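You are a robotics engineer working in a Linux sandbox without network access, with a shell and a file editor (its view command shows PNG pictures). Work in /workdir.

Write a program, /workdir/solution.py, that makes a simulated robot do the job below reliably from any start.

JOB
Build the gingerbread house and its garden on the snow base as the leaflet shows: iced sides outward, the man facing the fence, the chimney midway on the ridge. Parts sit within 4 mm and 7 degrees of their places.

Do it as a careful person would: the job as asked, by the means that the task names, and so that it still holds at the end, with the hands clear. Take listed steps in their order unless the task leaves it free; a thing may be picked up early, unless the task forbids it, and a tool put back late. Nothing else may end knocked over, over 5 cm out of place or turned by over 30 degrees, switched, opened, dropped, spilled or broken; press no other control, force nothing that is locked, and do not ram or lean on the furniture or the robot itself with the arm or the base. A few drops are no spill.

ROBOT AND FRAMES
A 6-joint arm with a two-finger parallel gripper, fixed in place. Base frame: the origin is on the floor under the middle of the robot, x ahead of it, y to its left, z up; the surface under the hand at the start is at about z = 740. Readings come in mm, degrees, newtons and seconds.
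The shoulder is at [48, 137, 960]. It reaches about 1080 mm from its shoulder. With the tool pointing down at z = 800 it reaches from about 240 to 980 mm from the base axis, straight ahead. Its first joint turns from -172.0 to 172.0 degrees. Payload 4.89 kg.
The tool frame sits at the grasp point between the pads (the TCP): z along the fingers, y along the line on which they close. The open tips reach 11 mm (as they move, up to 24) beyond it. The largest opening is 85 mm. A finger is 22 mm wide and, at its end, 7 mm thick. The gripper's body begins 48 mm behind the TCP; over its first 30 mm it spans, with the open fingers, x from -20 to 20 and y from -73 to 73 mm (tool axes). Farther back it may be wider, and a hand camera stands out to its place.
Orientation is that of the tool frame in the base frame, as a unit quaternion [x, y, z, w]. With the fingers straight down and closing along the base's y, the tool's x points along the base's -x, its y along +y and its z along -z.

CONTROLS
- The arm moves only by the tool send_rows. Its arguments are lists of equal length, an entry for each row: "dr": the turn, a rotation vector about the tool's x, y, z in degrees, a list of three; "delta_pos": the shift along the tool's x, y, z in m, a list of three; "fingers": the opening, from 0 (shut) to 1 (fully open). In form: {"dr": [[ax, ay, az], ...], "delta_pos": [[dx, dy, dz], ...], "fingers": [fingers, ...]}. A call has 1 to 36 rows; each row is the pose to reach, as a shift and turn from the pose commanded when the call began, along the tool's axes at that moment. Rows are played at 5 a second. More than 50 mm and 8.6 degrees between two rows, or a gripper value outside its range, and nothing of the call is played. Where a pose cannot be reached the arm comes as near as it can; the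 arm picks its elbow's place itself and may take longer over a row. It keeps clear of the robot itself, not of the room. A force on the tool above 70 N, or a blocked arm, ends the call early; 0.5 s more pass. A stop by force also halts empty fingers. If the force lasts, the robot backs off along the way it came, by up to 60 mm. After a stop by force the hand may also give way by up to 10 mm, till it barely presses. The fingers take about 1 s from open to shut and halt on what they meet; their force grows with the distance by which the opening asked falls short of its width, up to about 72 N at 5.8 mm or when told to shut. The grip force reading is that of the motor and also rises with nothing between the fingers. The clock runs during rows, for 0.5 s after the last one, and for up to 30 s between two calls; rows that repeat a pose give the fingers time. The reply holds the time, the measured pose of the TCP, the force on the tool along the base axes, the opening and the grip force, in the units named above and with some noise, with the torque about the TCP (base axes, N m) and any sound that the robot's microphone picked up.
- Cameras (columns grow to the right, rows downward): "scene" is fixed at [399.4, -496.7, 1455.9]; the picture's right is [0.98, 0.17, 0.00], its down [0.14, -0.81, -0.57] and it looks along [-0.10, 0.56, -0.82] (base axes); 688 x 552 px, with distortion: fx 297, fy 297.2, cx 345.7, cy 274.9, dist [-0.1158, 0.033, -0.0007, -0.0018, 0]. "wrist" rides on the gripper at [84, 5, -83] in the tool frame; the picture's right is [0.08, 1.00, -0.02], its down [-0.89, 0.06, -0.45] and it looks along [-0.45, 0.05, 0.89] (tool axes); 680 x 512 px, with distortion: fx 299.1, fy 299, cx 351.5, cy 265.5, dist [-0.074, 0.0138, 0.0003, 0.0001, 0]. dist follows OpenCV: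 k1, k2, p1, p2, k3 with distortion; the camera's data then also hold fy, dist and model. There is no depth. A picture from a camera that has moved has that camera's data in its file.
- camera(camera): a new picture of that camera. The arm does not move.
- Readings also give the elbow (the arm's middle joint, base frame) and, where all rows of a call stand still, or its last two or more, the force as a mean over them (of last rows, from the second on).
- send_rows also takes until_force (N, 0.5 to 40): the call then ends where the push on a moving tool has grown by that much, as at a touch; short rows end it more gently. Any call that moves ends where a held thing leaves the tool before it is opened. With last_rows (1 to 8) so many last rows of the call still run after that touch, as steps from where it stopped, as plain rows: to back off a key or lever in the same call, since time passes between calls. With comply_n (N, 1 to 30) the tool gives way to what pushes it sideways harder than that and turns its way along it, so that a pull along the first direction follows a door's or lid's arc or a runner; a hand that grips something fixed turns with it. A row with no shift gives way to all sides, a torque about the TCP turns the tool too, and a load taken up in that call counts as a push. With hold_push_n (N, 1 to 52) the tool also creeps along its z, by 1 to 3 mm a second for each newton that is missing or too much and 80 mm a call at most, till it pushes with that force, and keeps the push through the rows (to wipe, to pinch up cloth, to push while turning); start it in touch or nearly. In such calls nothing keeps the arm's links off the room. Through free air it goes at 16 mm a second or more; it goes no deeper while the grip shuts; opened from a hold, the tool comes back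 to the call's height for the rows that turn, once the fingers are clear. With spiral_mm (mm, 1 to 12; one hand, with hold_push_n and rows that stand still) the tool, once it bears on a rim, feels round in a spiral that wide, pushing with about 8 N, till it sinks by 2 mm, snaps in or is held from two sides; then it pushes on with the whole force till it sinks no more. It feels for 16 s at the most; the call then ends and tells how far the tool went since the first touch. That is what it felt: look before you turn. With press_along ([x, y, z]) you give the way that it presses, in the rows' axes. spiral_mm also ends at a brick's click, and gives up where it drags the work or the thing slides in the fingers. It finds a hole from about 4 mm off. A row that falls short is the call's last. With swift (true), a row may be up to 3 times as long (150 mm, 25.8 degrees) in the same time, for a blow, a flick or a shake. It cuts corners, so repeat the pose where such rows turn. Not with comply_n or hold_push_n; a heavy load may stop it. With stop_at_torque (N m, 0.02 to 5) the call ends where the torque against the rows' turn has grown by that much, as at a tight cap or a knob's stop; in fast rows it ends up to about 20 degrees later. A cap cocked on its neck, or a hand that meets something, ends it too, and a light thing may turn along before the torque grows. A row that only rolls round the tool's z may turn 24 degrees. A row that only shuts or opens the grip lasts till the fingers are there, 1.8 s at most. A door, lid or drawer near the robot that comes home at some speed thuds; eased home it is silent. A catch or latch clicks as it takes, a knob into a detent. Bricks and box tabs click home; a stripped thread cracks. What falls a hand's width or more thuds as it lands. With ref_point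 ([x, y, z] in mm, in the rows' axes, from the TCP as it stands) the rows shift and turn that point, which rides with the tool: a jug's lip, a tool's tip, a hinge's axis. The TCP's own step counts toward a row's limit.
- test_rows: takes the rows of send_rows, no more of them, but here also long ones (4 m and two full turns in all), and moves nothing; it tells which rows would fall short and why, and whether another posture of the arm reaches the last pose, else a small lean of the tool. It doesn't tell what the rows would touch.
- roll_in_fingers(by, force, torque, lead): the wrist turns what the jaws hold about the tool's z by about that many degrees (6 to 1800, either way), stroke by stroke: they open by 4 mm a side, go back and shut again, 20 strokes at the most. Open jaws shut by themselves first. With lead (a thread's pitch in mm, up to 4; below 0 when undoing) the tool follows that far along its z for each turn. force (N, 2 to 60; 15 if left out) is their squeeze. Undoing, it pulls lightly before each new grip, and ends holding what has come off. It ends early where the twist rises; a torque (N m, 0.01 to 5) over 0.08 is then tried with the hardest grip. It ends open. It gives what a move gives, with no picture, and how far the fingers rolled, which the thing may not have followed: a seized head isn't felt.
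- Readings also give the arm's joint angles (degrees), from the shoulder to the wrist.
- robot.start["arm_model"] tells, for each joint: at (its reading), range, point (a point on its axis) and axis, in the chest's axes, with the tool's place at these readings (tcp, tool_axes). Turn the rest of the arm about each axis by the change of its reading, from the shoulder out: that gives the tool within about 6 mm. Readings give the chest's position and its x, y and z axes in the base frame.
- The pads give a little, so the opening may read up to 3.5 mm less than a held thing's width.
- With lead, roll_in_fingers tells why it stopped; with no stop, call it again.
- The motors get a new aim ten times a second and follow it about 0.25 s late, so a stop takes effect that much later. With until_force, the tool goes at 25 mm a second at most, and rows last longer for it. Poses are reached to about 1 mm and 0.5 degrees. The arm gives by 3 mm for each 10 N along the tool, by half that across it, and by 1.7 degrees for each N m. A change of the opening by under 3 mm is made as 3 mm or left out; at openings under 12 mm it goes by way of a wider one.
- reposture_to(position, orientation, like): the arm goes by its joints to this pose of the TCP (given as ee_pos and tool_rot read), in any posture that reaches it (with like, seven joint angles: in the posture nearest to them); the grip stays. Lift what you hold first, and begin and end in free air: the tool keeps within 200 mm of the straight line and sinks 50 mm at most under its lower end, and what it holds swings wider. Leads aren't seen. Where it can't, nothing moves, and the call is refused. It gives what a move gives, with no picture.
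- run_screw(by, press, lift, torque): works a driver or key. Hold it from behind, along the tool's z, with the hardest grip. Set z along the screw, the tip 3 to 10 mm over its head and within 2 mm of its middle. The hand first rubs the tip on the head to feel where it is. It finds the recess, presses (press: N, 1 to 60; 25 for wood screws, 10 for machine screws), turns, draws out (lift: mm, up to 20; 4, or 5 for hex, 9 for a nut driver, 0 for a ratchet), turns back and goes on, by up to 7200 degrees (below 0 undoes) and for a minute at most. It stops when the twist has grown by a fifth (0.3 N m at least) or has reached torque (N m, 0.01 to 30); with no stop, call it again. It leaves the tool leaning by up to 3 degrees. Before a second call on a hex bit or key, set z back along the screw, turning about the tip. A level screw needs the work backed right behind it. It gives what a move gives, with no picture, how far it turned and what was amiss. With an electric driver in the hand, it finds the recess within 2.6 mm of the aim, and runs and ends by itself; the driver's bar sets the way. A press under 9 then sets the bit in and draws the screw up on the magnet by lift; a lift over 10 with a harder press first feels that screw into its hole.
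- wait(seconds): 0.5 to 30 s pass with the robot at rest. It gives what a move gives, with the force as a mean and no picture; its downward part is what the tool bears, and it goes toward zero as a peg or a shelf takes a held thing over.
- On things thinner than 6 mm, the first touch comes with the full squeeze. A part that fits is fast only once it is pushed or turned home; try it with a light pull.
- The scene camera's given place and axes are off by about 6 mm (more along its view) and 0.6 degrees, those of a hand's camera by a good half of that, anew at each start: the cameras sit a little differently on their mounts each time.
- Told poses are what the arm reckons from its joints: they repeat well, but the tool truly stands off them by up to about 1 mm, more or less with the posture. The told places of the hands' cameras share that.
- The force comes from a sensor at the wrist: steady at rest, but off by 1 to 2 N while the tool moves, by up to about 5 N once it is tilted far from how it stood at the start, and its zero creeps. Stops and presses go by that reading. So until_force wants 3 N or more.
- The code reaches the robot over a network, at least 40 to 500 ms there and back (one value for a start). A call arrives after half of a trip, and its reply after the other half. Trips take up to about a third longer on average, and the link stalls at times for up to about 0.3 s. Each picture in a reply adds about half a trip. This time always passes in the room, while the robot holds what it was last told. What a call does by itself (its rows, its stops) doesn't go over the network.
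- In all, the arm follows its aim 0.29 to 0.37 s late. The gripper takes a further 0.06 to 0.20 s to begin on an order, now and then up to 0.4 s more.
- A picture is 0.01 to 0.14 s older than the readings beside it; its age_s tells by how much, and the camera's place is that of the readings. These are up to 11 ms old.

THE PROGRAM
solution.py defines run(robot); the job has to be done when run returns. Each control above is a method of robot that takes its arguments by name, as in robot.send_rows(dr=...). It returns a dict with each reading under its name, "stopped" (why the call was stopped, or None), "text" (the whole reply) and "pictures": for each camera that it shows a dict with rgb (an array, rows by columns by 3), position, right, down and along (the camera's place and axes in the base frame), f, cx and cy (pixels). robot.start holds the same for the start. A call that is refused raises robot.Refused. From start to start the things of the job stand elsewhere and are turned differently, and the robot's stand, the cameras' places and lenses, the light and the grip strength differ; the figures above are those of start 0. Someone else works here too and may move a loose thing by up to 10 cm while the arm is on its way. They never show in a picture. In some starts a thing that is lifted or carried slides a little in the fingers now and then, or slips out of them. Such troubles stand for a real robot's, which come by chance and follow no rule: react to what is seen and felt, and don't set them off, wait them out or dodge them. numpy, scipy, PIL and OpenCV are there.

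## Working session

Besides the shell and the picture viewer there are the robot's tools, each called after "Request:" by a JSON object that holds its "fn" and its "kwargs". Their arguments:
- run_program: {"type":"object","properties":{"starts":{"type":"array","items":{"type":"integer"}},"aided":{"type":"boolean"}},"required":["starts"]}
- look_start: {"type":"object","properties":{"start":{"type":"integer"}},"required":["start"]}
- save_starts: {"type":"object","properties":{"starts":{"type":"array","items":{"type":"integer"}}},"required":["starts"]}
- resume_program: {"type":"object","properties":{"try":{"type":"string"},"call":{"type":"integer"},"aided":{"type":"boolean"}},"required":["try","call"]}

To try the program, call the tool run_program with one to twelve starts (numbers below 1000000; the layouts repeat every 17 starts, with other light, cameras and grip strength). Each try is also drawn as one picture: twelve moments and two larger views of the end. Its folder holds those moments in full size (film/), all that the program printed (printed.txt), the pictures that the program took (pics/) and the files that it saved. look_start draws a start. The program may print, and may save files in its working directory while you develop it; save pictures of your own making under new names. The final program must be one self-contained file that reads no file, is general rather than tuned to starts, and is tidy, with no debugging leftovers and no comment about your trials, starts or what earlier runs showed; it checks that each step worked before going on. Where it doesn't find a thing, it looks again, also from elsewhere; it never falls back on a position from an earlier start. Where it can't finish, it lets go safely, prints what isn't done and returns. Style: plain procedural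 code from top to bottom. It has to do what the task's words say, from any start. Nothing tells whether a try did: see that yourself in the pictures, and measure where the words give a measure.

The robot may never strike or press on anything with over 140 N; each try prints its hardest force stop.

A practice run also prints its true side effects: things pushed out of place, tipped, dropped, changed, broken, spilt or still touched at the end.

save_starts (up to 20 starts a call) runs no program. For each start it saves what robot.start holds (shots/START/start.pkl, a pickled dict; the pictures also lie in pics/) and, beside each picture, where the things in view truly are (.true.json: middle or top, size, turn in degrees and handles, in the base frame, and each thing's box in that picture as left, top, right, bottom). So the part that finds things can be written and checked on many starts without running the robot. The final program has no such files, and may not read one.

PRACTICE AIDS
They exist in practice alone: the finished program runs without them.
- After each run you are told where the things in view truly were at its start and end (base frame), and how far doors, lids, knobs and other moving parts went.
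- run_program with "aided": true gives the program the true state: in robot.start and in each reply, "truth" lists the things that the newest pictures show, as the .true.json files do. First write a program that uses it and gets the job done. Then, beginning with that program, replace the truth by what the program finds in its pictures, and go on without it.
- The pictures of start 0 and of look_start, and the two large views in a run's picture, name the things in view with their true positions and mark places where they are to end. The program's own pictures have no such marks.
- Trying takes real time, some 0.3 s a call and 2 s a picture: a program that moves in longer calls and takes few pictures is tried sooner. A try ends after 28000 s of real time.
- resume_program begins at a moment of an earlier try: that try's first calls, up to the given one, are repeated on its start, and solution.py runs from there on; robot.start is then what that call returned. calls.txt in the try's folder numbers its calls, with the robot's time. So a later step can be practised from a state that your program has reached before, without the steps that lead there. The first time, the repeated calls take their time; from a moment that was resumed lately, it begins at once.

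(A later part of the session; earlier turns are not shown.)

```bash
cd /workdir && cat dev/x25.py; for s in 296 298; do echo "=== $s"; grep -E "==|ground|closing|gripped|TROUBLE|blocked|before|LAID|RESULT" runs/051_start$s/log.txt | cut -c1-170 | awk '/closing/{c++; last=$0; next} {if(c){print "   closing x" c " last: " last; c=0} print}' | head -90; done
```

```text
# lay some flat parts on the table before their step
def lay_flat(step):
    part = spare_parts(W.steps[step][0])[0]
    if not rack_of(part): return True
    plan = plan_move([part], list(table_places(part))[-1])
    note("DROP lay", part.kind, plan is not None)
    if plan: pick(plan); set_down(None, plan.end)
    return True
def short(work, *details):
    for _ in range(5):
        try:
            free_the_hand()
            while W.astray:
                seek(W.astray[0]); del W.astray[0]
            if work(*details): return True
        except (Trouble, ValueError, W.robot.Refused) as trouble:
            note("TROUBLE", trouble)
    return False
def build():
    rng = np.random.default_rng(int(abs(W.base.pose[0, 3]) * 100))
    chosen = [18, 16, rng.choice([0, 2, 3]), rng.choice([8, 10])]
    for step in (0, 1, 2, 3, 7, 8, 9, 10, 14, 15, 16, 17, 18):
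        if step in chosen: short(lay_flat, step)
        if not short(do_step, step): note("TROUBLE GIVEN UP", W.steps[step][0]); print('given up', W.steps[step][0]); W.astray = []
    W.steps = []
=== 296
c70 p35 t175 before T[-1.6 -0.9 -0.2]/-0
   closing x1 last: c74 p35 t183 closing 0.50 6.80 5.90
c74 p35 t183 gripped 6.98 6.80 5.90 [-0.4 0.2 -0.5 0.1 0.3 -0.2]
c115 p52 t288 == PARK window gable None 12.52 43.88 [0.0 0.0 1.0] [-20.0 -22.8 133.2] [-40.2 49.1 41.9]
c120 p54 t301 before T[-0.5 0.5 -0.5]/0
c124 p54 t310 ground -2.66 -2.66 1.21 [0.2 1.7 0.3]
   closing x12 last: c149 p54 t349 closing 1.38 42.90 3.10
c149 p54 t349 gripped 43.88 42.90 3.10 [0.5 -0.2 -0.2 0.1 -0.0 0.3]
c157 p55 t370 == window gable 2.94 [0.0 0.0 79.5] [-0.0 0.0 -10.7] [-0.0 0.2 -56.9] 6.98
c162 p57 t380 before T[-1.4 -1.8 0.0]/-0
   closing x1 last: c166 p57 t388 closing 0.50 6.80 5.90
c166 p57 t388 gripped 6.98 6.80 5.90 [0.3 -0.1 -1.1 -0.1 -0.1 -0.1]
c190 p61 t439 == side wall 3.66 [5.8 0.0 41.1] [6.1 14.0 -67.1] [-12.3 8.9 -145.1] 6.98
c195 p63 t452 before T[-2.1 -0.6 0.6]/-1
   closing x2 last: c201 p63 t464 closing 0.60 6.80 4.30
c201 p63 t464 gripped 6.98 6.80 4.30 [-0.2 -0.1 -0.9 -0.2 0.2 -0.1]
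c226 p67 t522 == side wall 4.39 [5.8 0.0 41.0] [10.3 28.2 -69.9] [24.4 -17.8 34.4] 6.98
c231 p69 t534 before T[-1.9 -0.1 0.2]/-0
   closing x3 last: c239 p69 t549 closing 0.70 6.80 5.70
c239 p69 t549 gripped 6.98 6.80 5.70 [-0.5 -0.3 -0.5 0.0 0.1 -0.0]
c263 p73 t602 == PARK door gable None 11.08 6.98 [0.0 0.0 1.0] [14.5 43.2 106.2] [17.4 42.2 115.0]
c269 p75 t624 before T[-1.5 -0.4 -0.3]/-0
   closing x1 last: c273 p75 t632 closing 0.50 6.80 7.10
c273 p75 t632 gripped 6.98 6.80 7.10 [0.5 -0.2 -0.0 -0.1 0.1 0.0]
c281 p76 t652 == door gable 2.94 [0.0 0.0 79.5] [-0.0 -0.0 124.3] [-0.0 0.2 -52.0] 6.98
c285 p78 t658 before T[-0.4 -0.4 0.2]/-0
   closing x2 last: c291 p78 t669 closing 0.60 6.80 3.60
c291 p78 t669 gripped 6.98 6.80 3.60 [-0.1 -0.4 -1.2 -0.0 0.1 -0.1]
c315 p82 t726 == lower tree 1.75 [0.0 0.0 36.2] [-0.2 -0.0 -98.8] [0.0 0.2 -48.5] 5.98
c320 p84 t738 before T[1.8 -0.1 0.3]/-0
   closing x1 last: c324 p84 t746 closing 0.50 5.70 8.50
c324 p84 t746 gripped 5.98 5.70 8.50 [-0.5 -0.4 -0.4 0.2 -0.2 -0.2]
c348 p88 t799 == lower tree 1.66 [0.0 0.0 31.1] [-0.0 0.0 -99.1] [-0.0 0.2 -62.0] 5.98
c353 p90 t810 before T[1.2 -0.6 0.3]/-0
   closing x2 last: c361 p90 t825 closing 0.60 5.70 4.20
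c361 p90 t825 gripped 5.98 5.70 4.20 [0.1 0.3 -0.3 0.2 0.1 0.1]
c385 p94 t877 == upper tree 5.01 [0.0 0.0 50.2] [0.1 0.1 -105.7] [0.0 0.2 -138.5] 5.98
c391 p96 t901 before T[1.6 -0.4 0.4]/-0
   closing x1 last: c395 p96 t908 closing 0.50 5.70 11.20
c395 p96 t908 gripped 5.98 5.70 11.20 [-0.0 -0.1 -0.9 0.1 0.4 -0.2]
c417 p102 t970 before T[2.1 -0.4 -0.1]/-0
   closing x1 last: c421 p102 t978 closing 0.50 5.70 8.90
c421 p102 t978 gripped 5.98 5.70 8.90 [-0.1 -0.1 -0.8 -0.2 0.1 0.2]
c474 p125 t1098 == upper tree 12.14 [0.0 4.6 12.8] [-1.5 -45.0 92.1] [11.1 44.0 105.5] 44.88
c479 p127 t1112 before T[-0.8 1.0 0.4]/0
c483 p127 t1122 ground -3.18 -3.18 0.99 [-0.7 1.4 1.7]
   closing x30 last: c544 p127 t1219 closing 4.60 40.70 0.50
c544 p127 t1219 blocked [-0.9 1.3 1.0] 40.70 [1.6 0.7 0.8 -0.0 -0.0 0.0]
c546 p127 t1222 TROUBLE the fingers did not get hold of the upper tree
c591 p149 t1316 == upper tree 12.14 [-0.0 -4.6 12.8] [1.4 -45.0 88.0] [11.1 44.0 105.5] 44.88
c596 p151 t1328 before T[-0.6 1.0 0.3]/0
c600 p151 t1338 ground -3.58 -3.58 0.99 [-1.1 1.3 2.0]
   closing x30 last: c661 p151 t1435 closing 4.60 39.90 0.10
c661 p151 t1435 blocked [-2.1 1.3 1.0] 39.90 [0.7 0.2 0.9 0.1 -0.1 -0.1]
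c663 p151 t1438 TROUBLE the fingers did not get hold of the upper tree
c708 p173 t1532 == upper tree 12.14 [-0.0 -4.6 12.8] [3.8 -44.9 84.6] [11.1 44.0 105.5] 44.88
c713 p175 t1544 before T[-1.3 1.0 0.3]/0
c717 p175 t1553 ground -3.48 -3.48 0.99 [-1.4 1.1 1.7]
   closing x30 last: c778 p175 t1650 closing 4.60 40.70 0.20
c778 p175 t1650 blocked [-1.7 1.4 0.9] 40.70 [0.9 -0.1 0.6 -0.0 -0.0 0.1]
c780 p175 t1654 TROUBLE the fingers did not get hold of the upper tree
c825 p197 t1752 == upper tree 12.14 [-0.0 -4.6 12.8] [5.1 -44.8 82.8] [11.3 43.9 105.6] 44.88
c830 p199 t1764 before T[-1.6 1.0 0.4]/0
c834 p199 t1774 ground -3.38 -3.38 0.99 [-0.9 1.6 1.4]
   closing x30 last: c895 p199 t1871 closing 4.60 39.90 0.10
c895 p199 t1871 blocked [-1.1 1.5 0.8] 39.90 [1.2 -0.2 0.4 0.0 -0.0 0.1]
c897 p199 t1874 TROUBLE the fingers did not get hold of the upper tree
c947 p221 t2000 TROUBLE GIVEN UP upper tree
c947 p221 t2000 == pop 7.45 [3.2 0.0 48.3] [-11.4 50.6 75.3] [-12.5 -27.6 116.2] 21.82
c952 p223 t2016 before T[-0.8 0.6 0.6]/-0
   closing x4 last: c962 p223 t2035 closing 1.31 20.50 0.90
c962 p223 t2035 gripped 21.82 20.50 0.90 [0.4 0.2 -0.3 0.2 0.1 -0.0]
c973 p225 t2051 TROUBLE the pop slipped out
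c1009 p240 t2121 == pop 7.43 [-3.2 0.0 48.3] [-12.7 50.4 73.7] [-12.4 -27.4 116.0] 21.82
c1014 p242 t2135 before T[-0.7 0.1 0.4]/-0
   closing x2 last: c1020 p242 t2146 closing 0.97 21.30 1.00
c1020 p242 t2146 gripped 21.82 21.30 1.00 [0.3 0.2 -0.7 -0.1 0.1 -0.1]
c1050 p245 t2191 == pop 7.62 [-3.2 0.0 48.3] [-12.6 50.3 73.8] [-19.7 -22.8 133.0] 21.82
c1054 p247 t2201 before T[-0.8 0.1 0.7]/-0
   closing x1 last: c1058 p247 t2209 closing 0.80 21.30 1.10
c1058 p247 t2209 gripped 21.82 21.30 1.10 [0.4 -0.3 0.4 -0.1 0.2 -0.1]
c1093 p252 t2271 before T[-2.1 0.7 -0.0]/-0
   closing x2 last: c1099 p252 t2282 closing 0.60 6.80 7.60
c1099 p252 t2282 gripped 6.98 6.80 7.60 [-0.1 0.2 -1.0 0.2 -0.0 -0.0]
c1140 p269 t2376 == man 12.00 [-0.0 -0.9 34.4] [-0.1 -30.0 90.2] [47.8 -42.0 -148.5] 48.27
c1145 p271 t2388 before T[-0.7 0.5 -1.1]/0
c1149 p271 t2396 ground -3.69 -3.69 1.21 [-0.5 1.2 0.4]
   closing x9 last: c1168 p271 t2426 closing 0.84 47.90 3.10
c1168 p271 t2426 gripped 48.27 47.90 3.10 [0.5 0.2 1.2 -0.2 -0.0 0.2]
c1181 p272 t2454 TROUBLE the man slipped out
=== 298
c69 p35 t154 before T[0.3 0.7 1.1]/-0
   closing x1 last: c73 p35 t160 closing 0.50 6.50 4.70
c73 p35 t160 gripped 6.61 6.50 4.70 [0.0 -0.5 -0.5 0.1 -0.2 0.1]
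c176 p80 t406 == PARK window gable wall rack 17.87 12.64 [-0.0 -0.0 1.0] [32.4 -33.2 40.8] [-17.5 55.0 19.2]
c181 p82 t416 before T[-0.8 0.3 -0.2]/0
c185 p82 t424 ground -2.38 -2.38 0.14 [-2.6 2.4 1.2]
   closing x5 last: c196 p82 t438 closing 0.12 12.80 2.80
c196 p82 t438 gripped 12.64 12.80 2.80 [0.3 -0.3 0.4 -0.1 -0.0 0.0]
c206 p83 t453 TROUBLE the window gable slipped out
c253 p103 t565 == PARK window gable wall rack 14.49 12.64 [-0.0 -0.0 1.0] [29.2 -26.1 42.0] [-21.6 54.2 14.3]
c258 p105 t575 TROUBLE the window gable is not where it was
c307 p129 t686 == PARK window gable wall rack 14.95 12.64 [0.0 -0.0 1.0] [-27.1 -23.2 -52.7] [52.4 -27.0 69.0]
c312 p131 t698 before T[0.5 -0.4 0.3]/1
   closing x30 last: c374 p131 t782 closing 4.60 8.50 0.10
c374 p131 t782 blocked [-1.4 0.5 1.0] 8.50 [-0.6 -0.0 0.1 0.1 0.2 0.0]
c376 p131 t785 TROUBLE the fingers did not get hold of the window gable
c417 p151 t872 == PARK window gable wall rack 18.13 12.64 [-0.0 0.0 1.0] [33.2 -32.3 39.2] [-21.9 54.2 13.9]
c422 p153 t884 before T[0.2 0.3 -0.3]/0
c426 p153 t892 ground -2.28 -2.28 0.14 [-2.0 2.5 0.4]
   closing x5 last: c437 p153 t906 closing 0.12 13.10 3.00
c437 p153 t906 gripped 12.64 13.10 3.00 [0.9 -0.2 0.9 0.0 -0.1 -0.0]
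c460 p155 t944 TROUBLE the window gable slipped out
c460 p155 t944 TROUBLE GIVEN UP window gable
c495 p169 t1024 == side wall 2.96 [0.0 0.0 35.2] [-0.1 -0.0 -25.2] [-0.1 0.1 2.5] 6.61
c500 p171 t1037 before T[0.4 -0.5 0.8]/-0
   closing x3 last: c508 p171 t1049 closing 0.70 6.50 3.90
c508 p171 t1049 gripped 6.61 6.50 3.90 [0.1 0.2 0.2 -0.0 -0.1 0.0]
c532 p175 t1093 == side wall 7.91 [-30.1 0.0 59.2] [13.0 7.0 -29.1] [14.8 1.6 -5.6] 6.61
c537 p177 t1105 before T[0.0 5.8 -0.0]/7
c539 p177 t1108 blocked [-0.3 1.1 2.1] 18.70 [-0.4 0.0 -10.8 -0.2 0.2 0.1]
c540 p177 t1109 TROUBLE the fingers did not get hold of the side wall
c573 p193 t1194 == PARK side wall None 11.76 6.61 [1.0 0.0 0.0] [54.5 30.8 -22.5] [-28.7 9.3 16.4]
c578 p195 t1216 before T[1.8 0.6 -1.5]/-180
   closing x3 last: c586 p195 t1228 closing 0.70 6.50 4.00
c586 p195 t1228 gripped 6.61 6.50 4.00 [-0.4 0.1 -0.1 0.0 0.1 -0.1]
c599 p198 t1262 == side wall 5.46 [5.9 0.0 41.2] [-58.8 15.1 9.0] [29.8 3.1 -5.2] 6.61
c604 p200 t1274 before T[0.3 -0.2 -1.5]/0
   closing x1 last: c608 p200 t1280 closing 0.50 6.50 3.70
c608 p200 t1280 gripped 6.61 6.50 3.70 [0.2 -0.2 0.2 0.2 -0.0 0.1]
c633 p204 t1330 == door gable 3.34 [6.8 0.0 73.0] [13.0 7.4 149.6] [-1.2 -14.9 -85.9] 6.61
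c638 p206 t1340 before T[-1.1 -2.4 0.4]/4
   closing x2 last: c644 p206 t1349 closing 0.60 6.50 4.00
c644 p206 t1349 gripped 6.61 6.50 4.00 [0.3 -0.2 -0.4 0.0 0.1 -0.2]
c669 p210 t1401 == lower tree 1.74 [0.0 0.0 36.2] [-0.8 -0.3 78.7] [-0.1 0.1 96.8] 5.66
c675 p212 t1418 before T[-0.4 0.1 1.4]/-0
   closing x1 last: c679 p212 t1425 closing 0.50 5.60 4.50
c679 p212 t1425 gripped 5.66 5.60 4.50 [-0.5 0.1 -1.0 0.1 0.2 0.0]
c723 p218 t1511 before T[-0.3 0.5 1.2]/-0
   closing x6 last: c767 p218 t1579 closing 0.90 5.60 4.00
c767 p218 t1579 gripped 5.66 5.60 4.00 [-0.3 0.3 -0.7 0.2 -0.2 0.2]
c804 p233 t1660 == PARK lower tree figure rack 12.02 42.46 [-0.0 0.0 1.0] [-5.3 -44.8 -82.6] [43.9 10.2 -10.5]
c809 p235 t1673 before T[0.0 0.8 1.7]/0
c813 p235 t1680 ground -3.04 -3.04 0.99 [-1.6 2.6 1.4]
   closing x7 last: c828 p235 t1700 closing 0.48 42.80 2.60
c828 p235 t1700 gripped 42.46 42.80 2.60 [-0.5 -0.2 0.4 0.2 -0.1 -0.1]
c847 p237 t1736 == lower tree 1.63 [0.0 0.0 31.0] [-0.0 -0.1 -100.6] [-0.1 -0.0 80.5] 5.66
c852 p239 t1746 before T[0.3 0.3 2.1]/-0
   closing x1 last: c856 p239 t1752 closing 0.50 5.60 4.30
c856 p239 t1752 gripped 5.66 5.60 4.30 [0.3 0.2 -0.0 0.3 -0.1 -0.1]
c880 p243 t1802 == upper tree 4.60 [0.0 0.0 50.7] [-0.1 -0.3 72.0] [-0.1 0.0 6.7] 5.66
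c886 p245 t1824 before T[-0.1 0.2 0.8]/-0
   closing x4 last: c908 p245 t1858 closing 0.80 5.60 5.20
c908 p245 t1858 gripped 5.66 5.60 5.20 [-0.4 -0.1 0.0 -0.0 0.0 -0.4]
c926 p249 t1907 == upper tree 4.60 [0.0 0.0 50.7] [-0.2 -0.2 -107.2] [-0.1 -0.0 -9.4] 5.66
c931 p251 t1924 before T[0.5 0.7 0.3]/-0
   closing x1 last: c935 p251 t1930 closing 0.50 5.60 7.00
c935 p251 t1930 gripped 5.66 5.60 7.00 [0.1 -0.0 -0.1 -0.1 0.1 -0.1]
c952 p255 t1972 == pop 8.06 [3.5 0.0 51.5] [15.5 -15.1 -136.9] [59.9 -3.5 2.0] 20.64
c957 p257 t1983 before T[-0.0 -0.1 -0.1]/-0
   closing x2 last: c963 p257 t1992 closing 0.97 19.60 1.10
c963 p257 t1992 gripped 20.64 19.60 1.10 [0.3 0.2 -0.6 -0.1 -0.1 0.1]
c993 p260 t2033 == PARK pop None 6.30 20.64 [1.0 0.0 0.1] [-6.2 -2.2 -19.3] [3.2 5.6 120.0]
c997 p262 t2046 before T[-0.0 0.1 -0.2]/-0
   closing x3 last: c1005 p262 t2058 closing 1.14 19.60 0.90
c1005 p262 t2058 gripped 20.64 19.60 0.90 [-0.3 0.2 0.1 -0.1 0.0 0.2]
c1013 p263 t2077 == pop 7.83 [-0.0 0.0 48.1] [9.9 35.3 106.7] [44.5 -7.2 7.3] 20.64
c1017 p265 t2085 before T[-0.0 -0.2 -0.1]/-0
   closing x4 last: c1027 p265 t2099 closing 1.31 18.40 2.40
c1027 p265 t2099 gripped 20.64 18.40 2.40 [0.1 0.6 -0.1 -0.0 0.0 0.2]
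c1062 p270 t2152 before T[0.1 -0.2 0.5]/-0
   closing x5 last: c1074 p270 t2170 closing 0.90 6.50 4.00
c1074 p270 t2170 gripped 6.61 6.50 4.00 [0.2 -0.2 -0.8 -0.1 0.1 -0.1]
c1115 p287 t2252 == man 12.00 [-0.0 -4.4 35.3] [-6.7 -44.6 -80.5] [44.1 9.4 -9.6] 45.67
c1120 p289 t2262 before T[0.5 0.3 -0.1]/0
c1124 p289 t2270 ground -3.25 -3.25 0.99 [-2.3 2.4 1.7]
   closing x10 last: c1145 p289 t2299 closing 1.02 45.20 2.40
c1145 p289 t2299 gripped 45.67 45.20 2.40 [-0.7 0.1 0.5 0.1 -0.1 -0.1]
c1176 p294 t2352 == fence 1.32 [0.0 0.0 11.5] [0.1 -0.1 -12.1] [-0.1 -0.0 3.9] 60.39
c1181 p296 t2364 before T[-0.6 -0.3 0.8]/-0
   closing x9 last: c1201 p296 t2391 closing 0.84 59.90 2.80
```

```bash
cd /workdir && cat > dev/t70.py <<'E'
import sys,glob,re
for d in sorted(sum((glob.glob(f'runs/{r}_start*') for r in sys.argv[1:]),[])):
    try: L=open(d+'/log.txt').read().splitlines()
    except: continue
    cur=None
    for l in L+['c0 p0 t0 == end']:
        w=l.split()
        if len(w)<4: continue
        if w[3]=='==':
            if cur and cur.get('ground'): print(d[5:],cur['head'],'|',cur['ground'],'|',cur.get('n'),cur.get('last'),'|',cur.get('tr','ok'))
            cur={'head':w[0]+' '+w[1]+' '+' '.join(w[4:])[:95]}
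        elif cur is not None:
            if w[3]=='ground': cur['ground']=w[4]
            if w[3]=='closing' and 'tr' not in cur and 'done' not in cur: cur['n']=cur.get('n',0)+1; cur['last']=' '.join(w[4:])
            if w[3]=='gripped': cur['done']=1
            if w[3]=='TROUBLE' and 'tr' not in cur: cur['tr']=w[0]+' '+' '.join(w[4:])[-28:]
E
python3 dev/t70.py 051 | sort -k4,6 | cut -c4-200; sed -n 1,140p dev/p2_shapes.py
```

```text
_start298 c804 p233 PARK lower tree figure rack 12.02 42.46 [-0.0 0.0 1.0] [-5.3 -44.8 -82.6] [43.9 10.2 -10.5] | -3.04 | 7 0.48 42.80 2.60 | ok
_start296 c115 p52 PARK window gable None 12.52 43.88 [0.0 0.0 1.0] [-20.0 -22.8 133.2] [-40.2 49.1 41.9] | -2.66 | 12 1.38 42.90 3.10 | ok
_start298 c176 p80 PARK window gable wall rack 17.87 12.64 [-0.0 -0.0 1.0] [32.4 -33.2 40.8] [-17.5 55.0 19.2] | -2.38 | 5 0.12 12.80 2.80 | c206 the window gable slipped out
_start298 c417 p151 PARK window gable wall rack 18.13 12.64 [-0.0 0.0 1.0] [33.2 -32.3 39.2] [-21.9 54.2 13.9] | -2.28 | 5 0.12 13.10 3.00 | c460 the window gable slipped out
_start300 c114 p52 PARK window gable wall rack 18.60 13.87 [0.0 -0.0 1.0] [-43.6 12.6 12.9] [56.6 7.6 44.7] | -2.12 | 7 0.48 14.00 3.60 | c148 the window gable slipped out
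_start301 c122 p52 PARK window gable wall rack 18.82 12.85 [0.0 0.0 1.0] [-44.5 -7.3 -7.3] [56.3 13.0 41.3] | -1.63 | 4 -0.06 13.10 4.30 | c150 the window gable slipped out
_start304 c114 p52 PARK window gable wall rack 17.81 14.24 [0.0 0.0 1.0] [-9.8 -44.2 103.9] [57.1 6.7 -134.8] | -1.95 | 4 -0.06 14.80 3.30 | c143 the window gable slipped out
_start304 c183 p71 PARK window gable wall rack 17.81 14.24 [0.0 0.0 1.0] [-28.7 -36.3 132.7] [57.0 7.1 -134.9] | -1.95 | 4 -0.06 14.80 3.50 | c212 the window gable slipped out
_start304 c251 p90 PARK window gable wall rack 17.80 14.24 [0.0 0.0 1.0] [-29.1 -36.0 133.4] [56.9 7.1 -134.9] | -1.85 | 5 0.12 14.80 3.40 | c282 the window gable slipped out
_start304 c321 p109 PARK window gable None 12.50 46.74 [0.0 0.0 1.0] [-11.1 -28.0 -67.3] [-45.3 44.7 -145.2] | -2.58 | 9 0.84 46.40 2.80 | ok
_start301 c1487 p379 fence 10.35 [0.0 0.8 22.8] [-6.6 -44.6 -80.6] [44.8 3.8 -4.1] 61.36 | -0.28 | 9 0.84 60.70 3.20 | ok
_start298 c1288 p318 fence 10.56 [0.0 1.0 23.0] [-7.0 -44.6 -80.1] [44.4 7.7 -7.8] 60.39 | -2.76 | 10 1.02 59.90 2.40 | ok
_start299 c1414 p281 fence 7.35 [0.0 4.0 22.9] [-4.2 -45.2 -84.3] [24.0 -39.3 54.5] 60.77 | -3.41 | 9 0.84 60.40 3.30 | ok
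_start304 c1120 p251 fence 9.31 [0.0 0.5 21.5] [-6.0 -44.7 -81.4] [44.8 4.8 -5.0] 67.99 | -2.90 | 11 1.20 67.30 2.40 | ok
_start300 c1448 p305 fence 9.58 [0.0 0.2 21.8] [-5.2 -44.8 -82.7] [44.9 -0.5 0.3] 66.23 | -2.61 | 12 1.38 65.90 3.20 | ok
_start296 c1450 p360 fence 9.80 [-0.0 -0.3 22.3] [-6.1 -44.7 -81.4] [30.5 -34.9 44.4] 63.83 | -3.02 | 30 4.60 59.70 0.00 | c1522 id not get hold of the fence
_start296 c1567 p384 fence 9.81 [-0.0 -0.3 22.3] [-8.3 -44.4 -78.2] [30.7 -35.0 44.4] 63.83 | -3.02 | 10 1.02 63.10 3.50 | ok
_start300 c673 p192 lower tree 16.99 [0.0 5.2 49.2] [-8.9 -44.3 -77.4] [44.7 5.1 -5.3] 33.74 | -2.55 | 6 0.30 34.40 3.00 | ok
_start301 c671 p190 lower tree 19.01 [0.0 6.0 48.7] [-6.8 -44.6 -80.3] [44.5 6.6 -6.9] 31.25 | -2.19 | 30 4.60 26.50 0.00 | c743 t get hold of the lower tree
_start301 c772 p206 lower tree 19.01 [-0.0 -6.0 48.7] [-4.8 -44.8 -83.1] [44.6 6.5 -6.9] 31.25 | -2.19 | 5 0.12 32.00 3.00 | c827 the lower tree slipped out
_start299 c1012 p215 man 11.56 [-0.0 -4.3 35.3] [-27.5 44.8 53.2] [29.4 -35.8 46.2] 45.96 | -2.81 | 30 4.60 41.60 0.10 | c1084  did not get hold of the man
_start301 c1312 p344 man 11.57 [-0.0 -4.2 35.4] [-33.2 37.4 42.3] [44.6 6.3 -6.6] 46.40 | -3.20 | 10 1.02 45.50 2.70 | ok
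_start299 c1117 p233 man 11.70 [-0.0 -4.3 35.3] [-25.9 44.7 54.2] [29.2 -36.0 46.1] 45.96 | -3.03 | 30 4.60 41.60 0.10 | c1189  did not get hold of the man
_start299 c1230 p255 man 11.72 [-0.0 -4.3 35.3] [-27.7 44.1 52.2] [29.2 -36.0 46.0] 45.96 | -3.49 | 30 4.60 41.60 0.10 | c1302  did not get hold of the man
_start299 c907 p197 man 11.89 [-0.0 -4.3 35.3] [-27.2 44.7 53.0] [29.2 -36.0 46.3] 45.96 | -3.08 | 30 4.60 41.60 0.20 | c979  did not get hold of the man
_start300 c1148 p256 man 11.96 [-0.0 -3.2 35.7] [-12.1 -50.5 -76.0] [44.7 3.6 -3.9] 50.09 | -2.95 | 30 4.60 45.60 0.10 | c1220  did not get hold of the man
_start296 c1140 p269 man 12.00 [-0.0 -0.9 34.4] [-0.1 -30.0 90.2] [47.8 -42.0 -148.5] 48.27 | -3.69 | 9 0.84 47.90 3.10 | c1181 the man slipped out
_start298 c1115 p287 man 12.00 [-0.0 -4.4 35.3] [-6.7 -44.6 -80.5] [44.1 9.4 -9.6] 45.67 | -3.25 | 10 1.02 45.20 2.40 | ok
_start300 c1253 p274 man 12.03 [-0.0 -3.2 35.7] [-13.4 -50.5 -74.4] [44.8 3.6 -3.8] 50.09 | -2.95 | 20 2.82 48.00 2.90 | ok
_start304 c951 p220 man 12.10 [-0.0 -2.8 35.8] [-6.3 -44.7 -81.1] [44.6 6.9 -7.2] 51.42 | -2.93 | 9 0.84 51.10 3.00 | ok
_start299 c530 p120 upper tree 12.02 [0.0 2.5 11.2] [-10.9 28.1 -112.2] [-2.5 59.8 87.0] 42.73 | -3.77 | 30 4.60 38.80 0.10 | c603 t get hold of the upper tree
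_start299 c648 p144 upper tree 12.02 [0.0 2.5 11.2] [-10.9 28.1 -112.1] [-2.5 59.7 87.1] 42.73 | -3.57 | 8 0.66 41.60 5.50 | ok
_start296 c474 p125 upper tree 12.14 [0.0 4.6 12.8] [-1.5 -45.0 92.1] [11.1 44.0 105.5] 44.88 | -3.18 | 30 4.60 40.70 0.50 | c546 t get hold of the upper tree
_start296 c591 p149 upper tree 12.14 [-0.0 -4.6 12.8] [1.4 -45.0 88.0] [11.1 44.0 105.5] 44.88 | -3.58 | 30 4.60 39.90 0.10 | c663 t get hold of the upper tree
_start296 c708 p173 upper tree 12.14 [-0.0 -4.6 12.8] [3.8 -44.9 84.6] [11.1 44.0 105.5] 44.88 | -3.48 | 30 4.60 40.70 0.20 | c780 t get hold of the upper tree
_start296 c825 p197 upper tree 12.14 [-0.0 -4.6 12.8] [5.1 -44.8 82.8] [11.3 43.9 105.6] 44.88 | -3.38 | 30 4.60 39.90 0.10 | c897 t get hold of the upper tree
_start304 c788 p185 upper tree 14.65 [-0.0 -2.7 30.5] [-0.9 -27.9 -92.8] [-35.2 52.1 -131.8] 33.99 | -2.82 | 1 -0.60 35.60 3.80 | ok
_start299 c114 p52 window gable 12.50 [-33.0 -2.1 44.0] [20.4 -22.5 45.7] [-57.8 19.7 12.0] 41.78 | -2.91 | 28 4.26 37.60 2.50 | ok


# ---------------------------------------------------------------- solids

UPRIGHT = turn(x=90)
SIDEWAYS = turn(z=90) @ turn(x=90)


def box(width, depth, x=0.0, y=0.0):
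    return np.array([(-1, -1), (1, -1), (1, 1), (-1, 1)]) * (width / 2, depth / 2) + (x, y)


def arc(radius, x=0.0, y=0.0, start=0.0, end=342.0, count=20):
    angles = np.linspace(start, end, count)
    return np.c_[x + radius * cosd(angles), y + radius * sind(angles)]


def mirrored(*half):
    """A whole outline from its right half, given from bottom to top."""
    return np.array([*half, *[(-x, y) for x, y in half[::-1] if x > 1e-6]], float)


def solid(outline, holes, colour, frame):
    """What prisms and turned solids share: a map of the distance from their outline."""
    step = max(0.4, np.ptp(outline, axis=0).max() / 350)
    corner = outline.min(0) - 3
    inside = np.zeros(((np.ptp(outline, axis=0) + 6) / step).astype(int)[::-1] + 1, np.uint8)
    for ring, value in [(outline, 1), *[(hole, 0) for hole in holes]]:
        cv2.fillPoly(inside, [np.round((ring - corner) / step).astype(np.int32)], value)
    depth = np.maximum(ndimage.distance_transform_edt(inside) - 1, 0)
    field = (ndimage.distance_transform_edt(1 - inside) - depth) * step
    return SimpleNamespace(field=field, corner=corner, step=step, colour=colour,
                           frame=frame, unframe=inv(frame))


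def prism(outline, low, high, colour=None, holes=(), frame=np.eye(4), scale=1.0):
    """An anticlockwise outline drawn out along z.

    Each sample of its edges holds a point, a direction and the normals of the two faces.
    """
    outline, low, high = np.array(outline) * scale, low * scale, high * scale
    holes = [np.array(hole)[::-1] * scale for hole in holes]
    piece = solid(outline, holes, colour, frame)
    spacing = max(1.5, np.ptp(outline, axis=0).max() / 80)
    up, edges = np.array([0.0, 0.0, 1.0]), []

    def add_edge(start, end, face, other_face):
        count = max(1, round(norm(end - start) / spacing))
        for part in (np.arange(count) + 0.5) / count:
            edges.append([start + (end - start) * part, unit(end - start), face, other_face])

    for ring in [outline, *holes]:
        ring = np.c_[ring, np.zeros(len(ring))]
        outward = unit(np.cross(np.roll(ring, -1, axis=0) - ring, up))
        for k, point in enumerate(ring):
            add_edge(ring[k - 1] + high * up, point + high * up, outward[k - 1], up)
            add_edge(ring[k - 1] + low * up, point + low * up, outward[k - 1], -up)
            if np.cross(outward[k - 1], outward[k]) @ up > 0:
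                add_edge(point + low * up, point + high * up, outward[k - 1], outward[k])
    piece.edges = np.array(edges) @ frame[:3, :3].T
    piece.edges[:, 0] += frame[:3, 3]
    cells = np.argwhere(piece.field < max(-2.5, 0.6 * piece.field.min()))
    cells = cells[np.random.default_rng(0).choice(len(cells), 40)]
    spots = cells[:, ::-1] * piece.step + piece.corner
    piece.skin = apply(frame, np.c_[spots, np.tile([low, high], 20)])
    piece.bounds = np.array([[*outline.min(0), low], [*outline.max(0), high]])
    piece.turned = False
    return piece


def lathe(profile, colour=None, scale=1.0):
    """A profile of (radius, z), from bottom to top, turned about z."""
    profile = np.array(profile) * scale
    piece = solid(mirrored(*profile), [], colour, np.eye(4))
    meridian = []
    for start, end in zip(profile, profile[1:]):
        count = max(1, round(norm(end - start) / 1.5))
        across, up = unit(end - start)
        for part in (np.arange(count) + 0.5) / count:
            radius, z = start + (end - start) * part
            meridian.append([(radius, 0, z), (0, 1, 0), (up, 0, -across), (up, 0, -across)])
    piece.edges = np.concatenate([np.array(meridian) @ turn(z=angle)[:3, :3].T
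                                  for angle in range(0, 360, 8)])
    radius, low, high = profile[:, 0].max(), profile[0, 1], profile[-1, 1]
    heights = np.linspace(min((low + high) / 2, high - 1.4 * radius), high - 0.5 * radius, 20)
    piece.skin = np.c_[arc(0.4 * radius, end=2600), heights]
    piece.bounds = np.array([[-radius, -radius, low], [radius, radius, high]])
    piece.turned = True
    return piece


def piece_distance(piece, points):
    """The signed distance of points, given in the piece's own frame, from its surface."""
    flat = points[..., :2]
    if piece.turned:
        flat = np.stack([norm(flat), points[..., 2]], axis=-1)
    cells = (flat - piece.corner) / piece.step
    kept = np.clip(cells, 0, np.array(piece.field.shape[::-1]) - 1)
    index = np.round(kept).astype(int)
    distance = piece.field[index[..., 1], index[..., 0]] + norm(cells - kept) * piece.step
    if piece.turned:
        return distance
    beyond = np.maximum(piece.bounds[0, 2] - points[..., 2], points[..., 2] - piece.bounds[1, 2])
    return np.where((distance > 0) & (beyond > 0),
                    np.hypot(distance, beyond), np.maximum(distance, beyond))


def distance_to(thing, points):
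    local = apply(inv(thing.pose), points)
    return np.min([piece_distance(piece, apply(piece.unframe, local))
                   for piece in thing.shape], axis=0)


def hidden_by(thing, points, eye, margin):
    """Which points the thing, grown by margin, hides from the eye."""
    hidden = np.zeros(len(points), bool)
    for piece in thing.shape:
        unplace = piece.unframe @ inv(thing.pose)
        start = apply(unplace, points)
        way = apply(unplace, eye) - start + 1e-9
        crossings = (piece.bounds[:, None] + [[[-margin]], [[margin]]] - start) / way
        enter = np.maximum(crossings.min(0).max(1), 0)
        leave = np.minimum(crossings.max(0).min(1), 1)
        near = np.flatnonzero((enter < leave) & ~hidden)
        if len(near):
            parts = np.linspace(enter[near], leave[near], 14)[..., None]
            hidden[near] = piece_distance(piece, start[near] + parts * way[near]).min(0) < margin
    return hidden


# ---------------------------------------------------------------- the hand's shape

def tip_reach(width):
    """How far the fingertips stand beyond the tool's point at this opening."""
    return float(np.interp(width, [10, 20, 40, 60, 85], [24.7, 24.5, 22.9, 19.4, 11.3]))


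@lru_cache(maxsize=4)
def hand_shape(width):
    """The hand's pieces at an opening, in the tool's frame; the camera is the last."""
```

```bash
cd /workdir && sed -n 140,247p dev/p2_shapes.py; cat dev/p1_motion.py; cat dev/seq.py
```

```text
    """The hand's pieces at an opening, in the tool's frame; the camera is the last."""
    y, z = width / 2, tip_reach(width)
    knuckle = np.array([min(63 + width / 7, 71), -65 - width * 0.29])
    pad = [(y, z), (y, z - 38), (y + 13.5, z - 42), (y + 13.5, z - 8), (y + 7, z - 7), (y + 7, z)]
    joint = [(y + 2, z - 38), (y + 2, z - 58), (y + 31, z - 58), (y + 29, z - 46), (y + 13, z - 40)]
    links = [(y + 2, z - 48), (6, -55), (20, -100), (42, -100), knuckle - (3, 12),
             knuckle + (1, 2), (y + 31, z - 52)]
    camera = [(37, -118), (37, -127), (73, -121), (101, -109), (91, -86), (63, -97)]
    pieces = [prism(outline, -half, half, frame=turn(z=side) @ SIDEWAYS)
              for side in (0, 180) for outline, half in ((pad, 11), (joint, 14), (links, 19.5))]
    return pieces + [
        prism(mirrored((43, -110), (43, -85), (18, -49)), -20, 20, frame=SIDEWAYS),
        prism(arc(39, end=330, count=12), -200, -103),
        prism(box(22, 38, -46), -125, -86),
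        prism(camera, -20, 20, frame=UPRIGHT)]


@lru_cache(maxsize=None)
def hand_points(width):
    """Points on the hand's surface, and the room that each needs; least at the fingertips."""
    hand = SimpleNamespace(pose=np.eye(4), shape=hand_shape(width))
    lattice = np.mgrid[-60:101:10, -70:71:10, -200:-30:10].reshape(3, -1).T
    faces = lattice[abs(distance_to(hand, lattice) + 4) < 5]
    points = np.concatenate([*[piece.edges[:, 0] for piece in hand.shape], faces])
    spacing = np.select([points[:, 2:] > tip_reach(width) - 9, points[:, 2:] > -36], [2.5, 5.0], 10.0)
    points = points[np.unique(np.c_[np.round(points / spacing), spacing], axis=0, return_index=True)[1]]
    return points, np.interp(tip_reach(width) - points[:, 2], [10, 60, 110], [0, 1.5, 6])


def edge_points(shape):
    points = np.concatenate([piece.edges[:, 0] for piece in shape])
    return points[::len(points) // 300 + 1]


# ---------------------------------------------------------------- the kit

SLOPE = 40.0
APEX = 72 + 55 * sind(SLOPE) / cosd(SLOPE)
BASE_TOP, BASE_FLOOR, RACK_TOP, RACK_FLOOR = 17.0, 6.0, 14.0, 4.0
HOUSE_Y = 48.0
RACKED = {"wall rack": [("side wall", 0, -57), ("side wall", 0, -19), ("gable", 0, 19), ("gable", 0, 57)],
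          "figure rack": [("fence", -45, -57), ("fence", -45, -19), ("man", 45, -19),
                          ("lower tree", -45, 19), ("lower tree", -45, 57),
                          ("upper tree", 45, 19), ("upper tree", 45, 57)]}
FOOT_WIDTHS = {"side wall": 94, "gable": 110, "fence": 64, "man": 32, "lower tree": 20, "upper tree": 57}
GUMDROP_HOLES = {"purple": (0, -98), "yellow": (0, -68), "red": (0, -38)}
POP_HOLES = ((-46, -48), (-100, -52))
POP_STICK = 55.0
FLAT = ("window gable", "door gable", "side wall", "lower tree", "upper tree", "man", "fence")
ICED_ON_ONE_SIDE = ("window gable", "door gable", "side wall", "man")


def on_slope(down, out):
    """A gable's point, so far down from the apex and so far out from the slope."""
    return down * cosd(SLOPE) + out * sind(SLOPE), APEX - down * sind(SLOPE) + out * cosd(SLOPE)


def kit_shapes(scale):
    """The shapes of all things. Flat parts stand in their xz plane, with the icing toward -y."""
    def slab(outline, low, high, colour, holes=()):
        return prism(outline, low, high, colour, holes, scale=scale)

    def flat(outline, thickness, colour, holes=()):
        return [prism(outline, -thickness / 2, thickness / 2, colour, holes, UPRIGHT, scale)]

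    def rack(width, kind):
        holes = [box(FOOT_WIDTHS[part] + 1, 8 - ("tree" in part), x, y) for part, x, y in RACKED[kind]]
        return [slab(box(width, 144), 0, RACK_TOP, None, holes)]

    slots = [box(111, 8, 0, HOUSE_Y + 55), box(111, 8, 0, HOUSE_Y - 55), box(33, 8, 88, -52)]
    for side in (-1, 1):
        slots += [box(8, 95, 51.5 * side, HOUSE_Y), box(21, 7, 108 * side, HOUSE_Y),
                  box(65, 8, 58 * side, -102)]
    slots += [arc(8.8, *hole) for hole in GUMDROP_HOLES.values()]
    slots += [arc(3.5, *hole, end=324, count=10) for hole in POP_HOLES]
    peg = [on_slope(*p) for p in ((59.2, 0), (59.2, 10), (57, 13.4), (48, 13.4), (45.8, 10), (45.8, 0))]
    gable = mirrored((55, 0), (55, 72), *peg, (0, APEX))
    door = mirrored((12.5, 13), *arc(12.5, 0, 40, 0, 90, 5))
    fence = mirrored((32, 0), (32, 35), (24, 44), (16, 35), (8, 44), (0, 35))
    lower_tree = mirrored((10, 0), (10, 20), (28.5, 20), (15, 40), (22.5, 40), (12.4, 57.5),
                          (16.3, 57.5), (6.5, 72), (5.5, 72), (3.5, 68), (3.5, 47.5))
    upper_tree = mirrored((3.5, 30), (3.5, 0), (28.5, 0), (17, 22.3), (22.5, 22.3),
                          (12.8, 40), (16, 40), (0, 70))
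    man = mirrored((16, 0), (15, 12), (10.5, 26), (9.7, 40.3),
                   *arc(5.2, 19, 45.5, -90, 90, 5), (7, 51), *arc(10, 0, 64, -60, 90, 8))
    return {
        "base": [slab(box(277, 237), 6, BASE_TOP, "white", slots),
                 slab(box(288, 248), 0, 6, None)],
        "wall rack": rack(127, "wall rack"),
        "figure rack": rack(171, "figure rack"),
        "gable": flat(gable, 7, "brown"),
        "window gable": flat(gable, 7, "brown", [box(22, 24, 0, 55)]),
        "door gable": flat(gable, 7, "brown", [door]),
        "side wall": flat(box(94, 70, 0, 35), 7, "brown"),
        "fence": flat(fence, 7, "brown"),
        "man": flat(man, 7, "brown"),
        "lower tree": flat(lower_tree, 6, "green"),
        "upper tree": flat(upper_tree, 6, "green"),
        "roof": [slab(box(143.5, 82.4), 0, 7, "brown", [box(10, 15, x, -10) for x in (-55, 55)]),
                 slab(box(22, 22, 0, -4.7), 7, 21.4, "pink"),
                 slab(box(138, 3, 0, -37), 7, 8.5, "white")],
        "chimney": [*flat(mirrored((0, 11.4), (13.6, 0), (15.7, 0), (15.7, 38)), 24, "brown"),
                    slab(box(33.2, 25.8), 38, 41.2, "white")],
        "pop": [lathe(arc(11, 0, POP_STICK, -90, 90, 23), "pink", scale),
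                lathe([(0, 0), *arc(1, 2, 1, -90, 0, 4), (3, POP_STICK - 11)], "white", scale)],
        **{colour + " gumdrop": [lathe([(0, 0), *arc(1, 7, 1, -90, 0, 10), *arc(8, 0, 16, 0, 90, 12)],
                                       colour, scale)] for colour in GUMDROP_HOLES},
    }
"""Build the gingerbread house and its garden on the snow base.

All things are known by their shapes, up to one common scale. They are found by
fitting the edges of these shapes to pictures of the hand's camera. Each part is
looked at, gripped, looked at in the hand, set in by touch and checked in its place.

Lengths are in mm and angles in degrees; poses are 4x4 matrices in the base frame.
"""
from functools import lru_cache
from itertools import product
from types import SimpleNamespace

import cv2
import numpy as np
from scipy import ndimage
from scipy.spatial.transform import Rotation

# What is known about the robot and the room; run() fills it.
#   robot, tool, width, squeeze, force    the robot and its last readings
#   aim, track, opening                   the pose and the opening that it was last told
#   mount, mount_error, white, picture    the hand's camera: its seat, its white and its last picture
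#   table, scale, shapes                  the table's height, and the kit's size and shapes
#   things, base, heights, clutter        the known things, and maps of whatever else stands about
#   overview, spots                       pictures of the whole table, and where the things were at first
#   held, grip, held_width, origin        the held part, how it is gripped and where it was taken from
#   astray, mirages                       parts to be looked for, and places where they have proved not to be
#   steps, built                          the leaflet's steps, and the parts of those that are done
W = SimpleNamespace()


class Trouble(Exception):
    """A step did not work."""


# ---------------------------------------------------------------- poses

def shift(x=0.0, y=0.0, z=0.0):
    pose = np.eye(4)
    pose[:3, 3] = x, y, z
    return pose


def turn(x=0.0, y=0.0, z=0.0):
    """The turn about the rotation vector (x, y, z)."""
    pose = np.eye(4)
    pose[:3, :3] = cv2.Rodrigues(np.radians([x, y, z]))[0]
    return pose


def inv(pose):
    return np.linalg.inv(pose)


def apply(pose, points):
    return np.asarray(points, float) @ pose[:3, :3].T + pose[:3, 3]


def norm(vectors):
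    return np.sqrt(np.einsum("...i,...i", vectors, vectors))


def unit(vectors):
    return vectors / (norm(vectors)[..., None] + 1e-12)


def rotvec(pose):
    return Rotation.from_matrix(pose[:3, :3]).as_rotvec(degrees=True)


def gap(a, b):
    """The distance and the angle between two poses."""
    return norm(a[:3, 3] - b[:3, 3]), norm(rotvec(inv(a) @ b))


def sind(angle):
    return np.sin(np.radians(angle))


def cosd(angle):
    return np.cos(np.radians(angle))


def atand(y, x):
    return np.degrees(np.arctan2(y, x))


# ---------------------------------------------------------------- the arm

SHOULDER = np.array([60.0, 0.0, 960.0])
UPPER_ARM, FOREARM, WRIST_SIDE, WRIST_LINK, HAND_LENGTH = 425.0, 392.0, 134.0, 100.0, 242.0
STRETCH, FOLD, SPIN_RANGE = 813.0, 190.0, 167.0
REARMOST_ELBOW = UPPER_ARM * np.array([-sind(14), cosd(14)])
OPEN = 85.0
DOWN = np.diag([-1.0, 1.0, -1.0, 1.0])


def arm_coords(pose):
    """A tool pose as (swing, radius, height, pitch, roll, spin), which follow the joints."""
    wrist = pose[:3, 3] - HAND_LENGTH * pose[:3, 2] - SHOULDER
    side = min(1.0, WRIST_SIDE / norm(wrist[:2]))
    swing = atand(wrist[1], wrist[0]) - np.degrees(np.arcsin(side))
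    local = turn(z=-swing) @ shift(-SHOULDER[0]) @ pose
    pitch = atand(local[0, 2], -local[2, 2])
    roll = np.degrees(np.arcsin(np.clip(local[1, 2], -1, 1)))
    spin = atand(local[1, 0], local[1, 1])
    return np.array([swing, local[0, 3], local[2, 3], pitch, roll, spin])


def arm_pose(coords):
    """The tool pose at arm coordinates."""
    swing, radius, height, pitch, roll, spin = coords
    place = shift(radius, WRIST_SIDE + HAND_LENGTH * sind(roll), height)
    return (shift(SHOULDER[0]) @ turn(z=swing) @ place
            @ turn(y=-pitch) @ turn(x=roll) @ turn(z=-spin) @ DOWN)


def forearm_end(coords):
    """Where the forearm ends, outward and upward from the shoulder."""
    _, radius, height, pitch, roll, _ = coords
    length = HAND_LENGTH * cosd(roll)
    return np.array([radius - length * sind(pitch) - WRIST_LINK * cosd(pitch),
                     height - SHOULDER[2] + length * cosd(pitch) - WRIST_LINK * sind(pitch)])


def reachable(pose):
    coords = arm_coords(pose)
    end = forearm_end(coords)
    return (FOLD < norm(end) <= STRETCH and norm(end - REARMOST_ELBOW) > FOREARM
            and abs(coords[4]) < 72 and abs(coords[5]) < SPIN_RANGE)


def within_reach(coords):
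    """The same arm coordinates, drawn in or pushed out as far as the arm's length needs."""
    def out_for(span, pivot=(0, 0)):
        return pivot[0] + np.sqrt(max(span ** 2 - (up - pivot[1]) ** 2, 0.0))

    out, up = forearm_end(coords)
    least = max(100, out_for(FOLD + 1), out_for(FOREARM + 1, REARMOST_ELBOW))
    return np.add(coords, [0, np.clip(out, least, out_for(STRETCH - 0.1)) - out, 0, 0, 0, 0])


def bearing(point):
    return atand(point[1] - SHOULDER[1], point[0] - SHOULDER[0])


# ---------------------------------------------------------------- moving

def take_reading(reply):
    W.tool = shift(*reply["ee_pos"])
    W.tool[:3, :3] = Rotation.from_quat(reply["tool_rot"]).as_matrix()
    W.width, W.squeeze = reply["grip_width"], reply["finger_force"]
    W.force = np.array(reply.get("mean force", reply["wrist_force"]))


def line(start, end, step=40.0, angle_step=7.0):
    """Poses along the straight way between two poses, without the first."""
    distance, angle = gap(start, end)
    count = max(1, int(np.ceil(max(distance / step, angle / angle_step))))
    move, spin = end[:3, 3] - start[:3, 3], rotvec(inv(start) @ end)
    return [shift(*move * part) @ start @ turn(*spin * part)
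            for part in np.arange(1, count + 1) / count]


def track_aim(aim):
    """Keep W.aim, the pose that the robot was last told, in line with the readings since its last stop.

    A single reading stands up to a millimetre off that pose; many of them tell it better.
    """
    if not W.track or gap(aim, W.track[-1][0])[0] > 3:
        W.track = W.track[-11:] + [(aim, W.tool)]
    star = 110 * np.r_[np.eye(3), -np.eye(3)]
    aimed, read = (np.concatenate([apply(pose, star) for pose in poses]) for poses in zip(*W.track))
    fix = shift(*read.mean(axis=0))
    fix[:3, :3] = Rotation.align_vectors(read - read.mean(axis=0), aimed - aimed.mean(axis=0))[0].as_matrix()
    fix = fix @ shift(*-aimed.mean(axis=0))
    W.aim, W.track = fix @ aim, [(fix @ pose, reading) for pose, reading in W.track]


def follow(poses, **options):
    """Play poses as rows. False if a force or the arm's limits ended the move early."""
    for first in range(0, len(poses), 36):
        some = poses[first:first + 36]
        rows = [inv(W.aim) @ pose for pose in some]
        reply = W.robot.send_rows(dr=[rotvec(row).tolist() for row in rows],
                                  delta_pos=[(row[:3, 3] / 1000).tolist() for row in rows],
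                                  fingers=[float(W.opening) / OPEN] * len(rows), **options)
        take_reading(reply)
        distance, angle = gap(W.tool, some[-1])
        fell_short = (distance > 2 or angle > 0.8) and norm(W.force) < 6
        if reply["stopped"] or "hold_push_n" in options or fell_short:
            W.track = []
        track_aim(some[-1])
        if reply["stopped"] or distance > 8 or angle > 1.5:
            return False
    return True
# seq.py TRY i j k ... : montage of the try's i-th pictures (0-based) with their call numbers
import sys,glob,os,cv2,numpy as np
d='/workdir/runs/'+sys.argv[1]
L=[l.split() for l in open(d+'/calls.txt') if l[0].isdigit()]
cams=[int(l[0]) for l in L if l[3]=='camera']
fs=sorted(glob.glob(d+'/pics/*_wrist.png'),key=lambda f:int(os.path.basename(f).split('_')[0]))[-len(cams):]
ims=[]
for i in map(int,sys.argv[2:]):
    im=cv2.resize(cv2.imread(fs[i]),(476,358),interpolation=cv2.INTER_AREA); cv2.putText(im,f'{i} c{cams[i]}',(5,22),0,.7,(0,0,255),2); ims.append(im)
while len(ims)%4: ims.append(ims[0]*0)
cv2.imwrite('/workdir/tmp/a.png',np.vstack([np.hstack(ims[k:k+4]) for k in range(0,len(ims),4)]))
```

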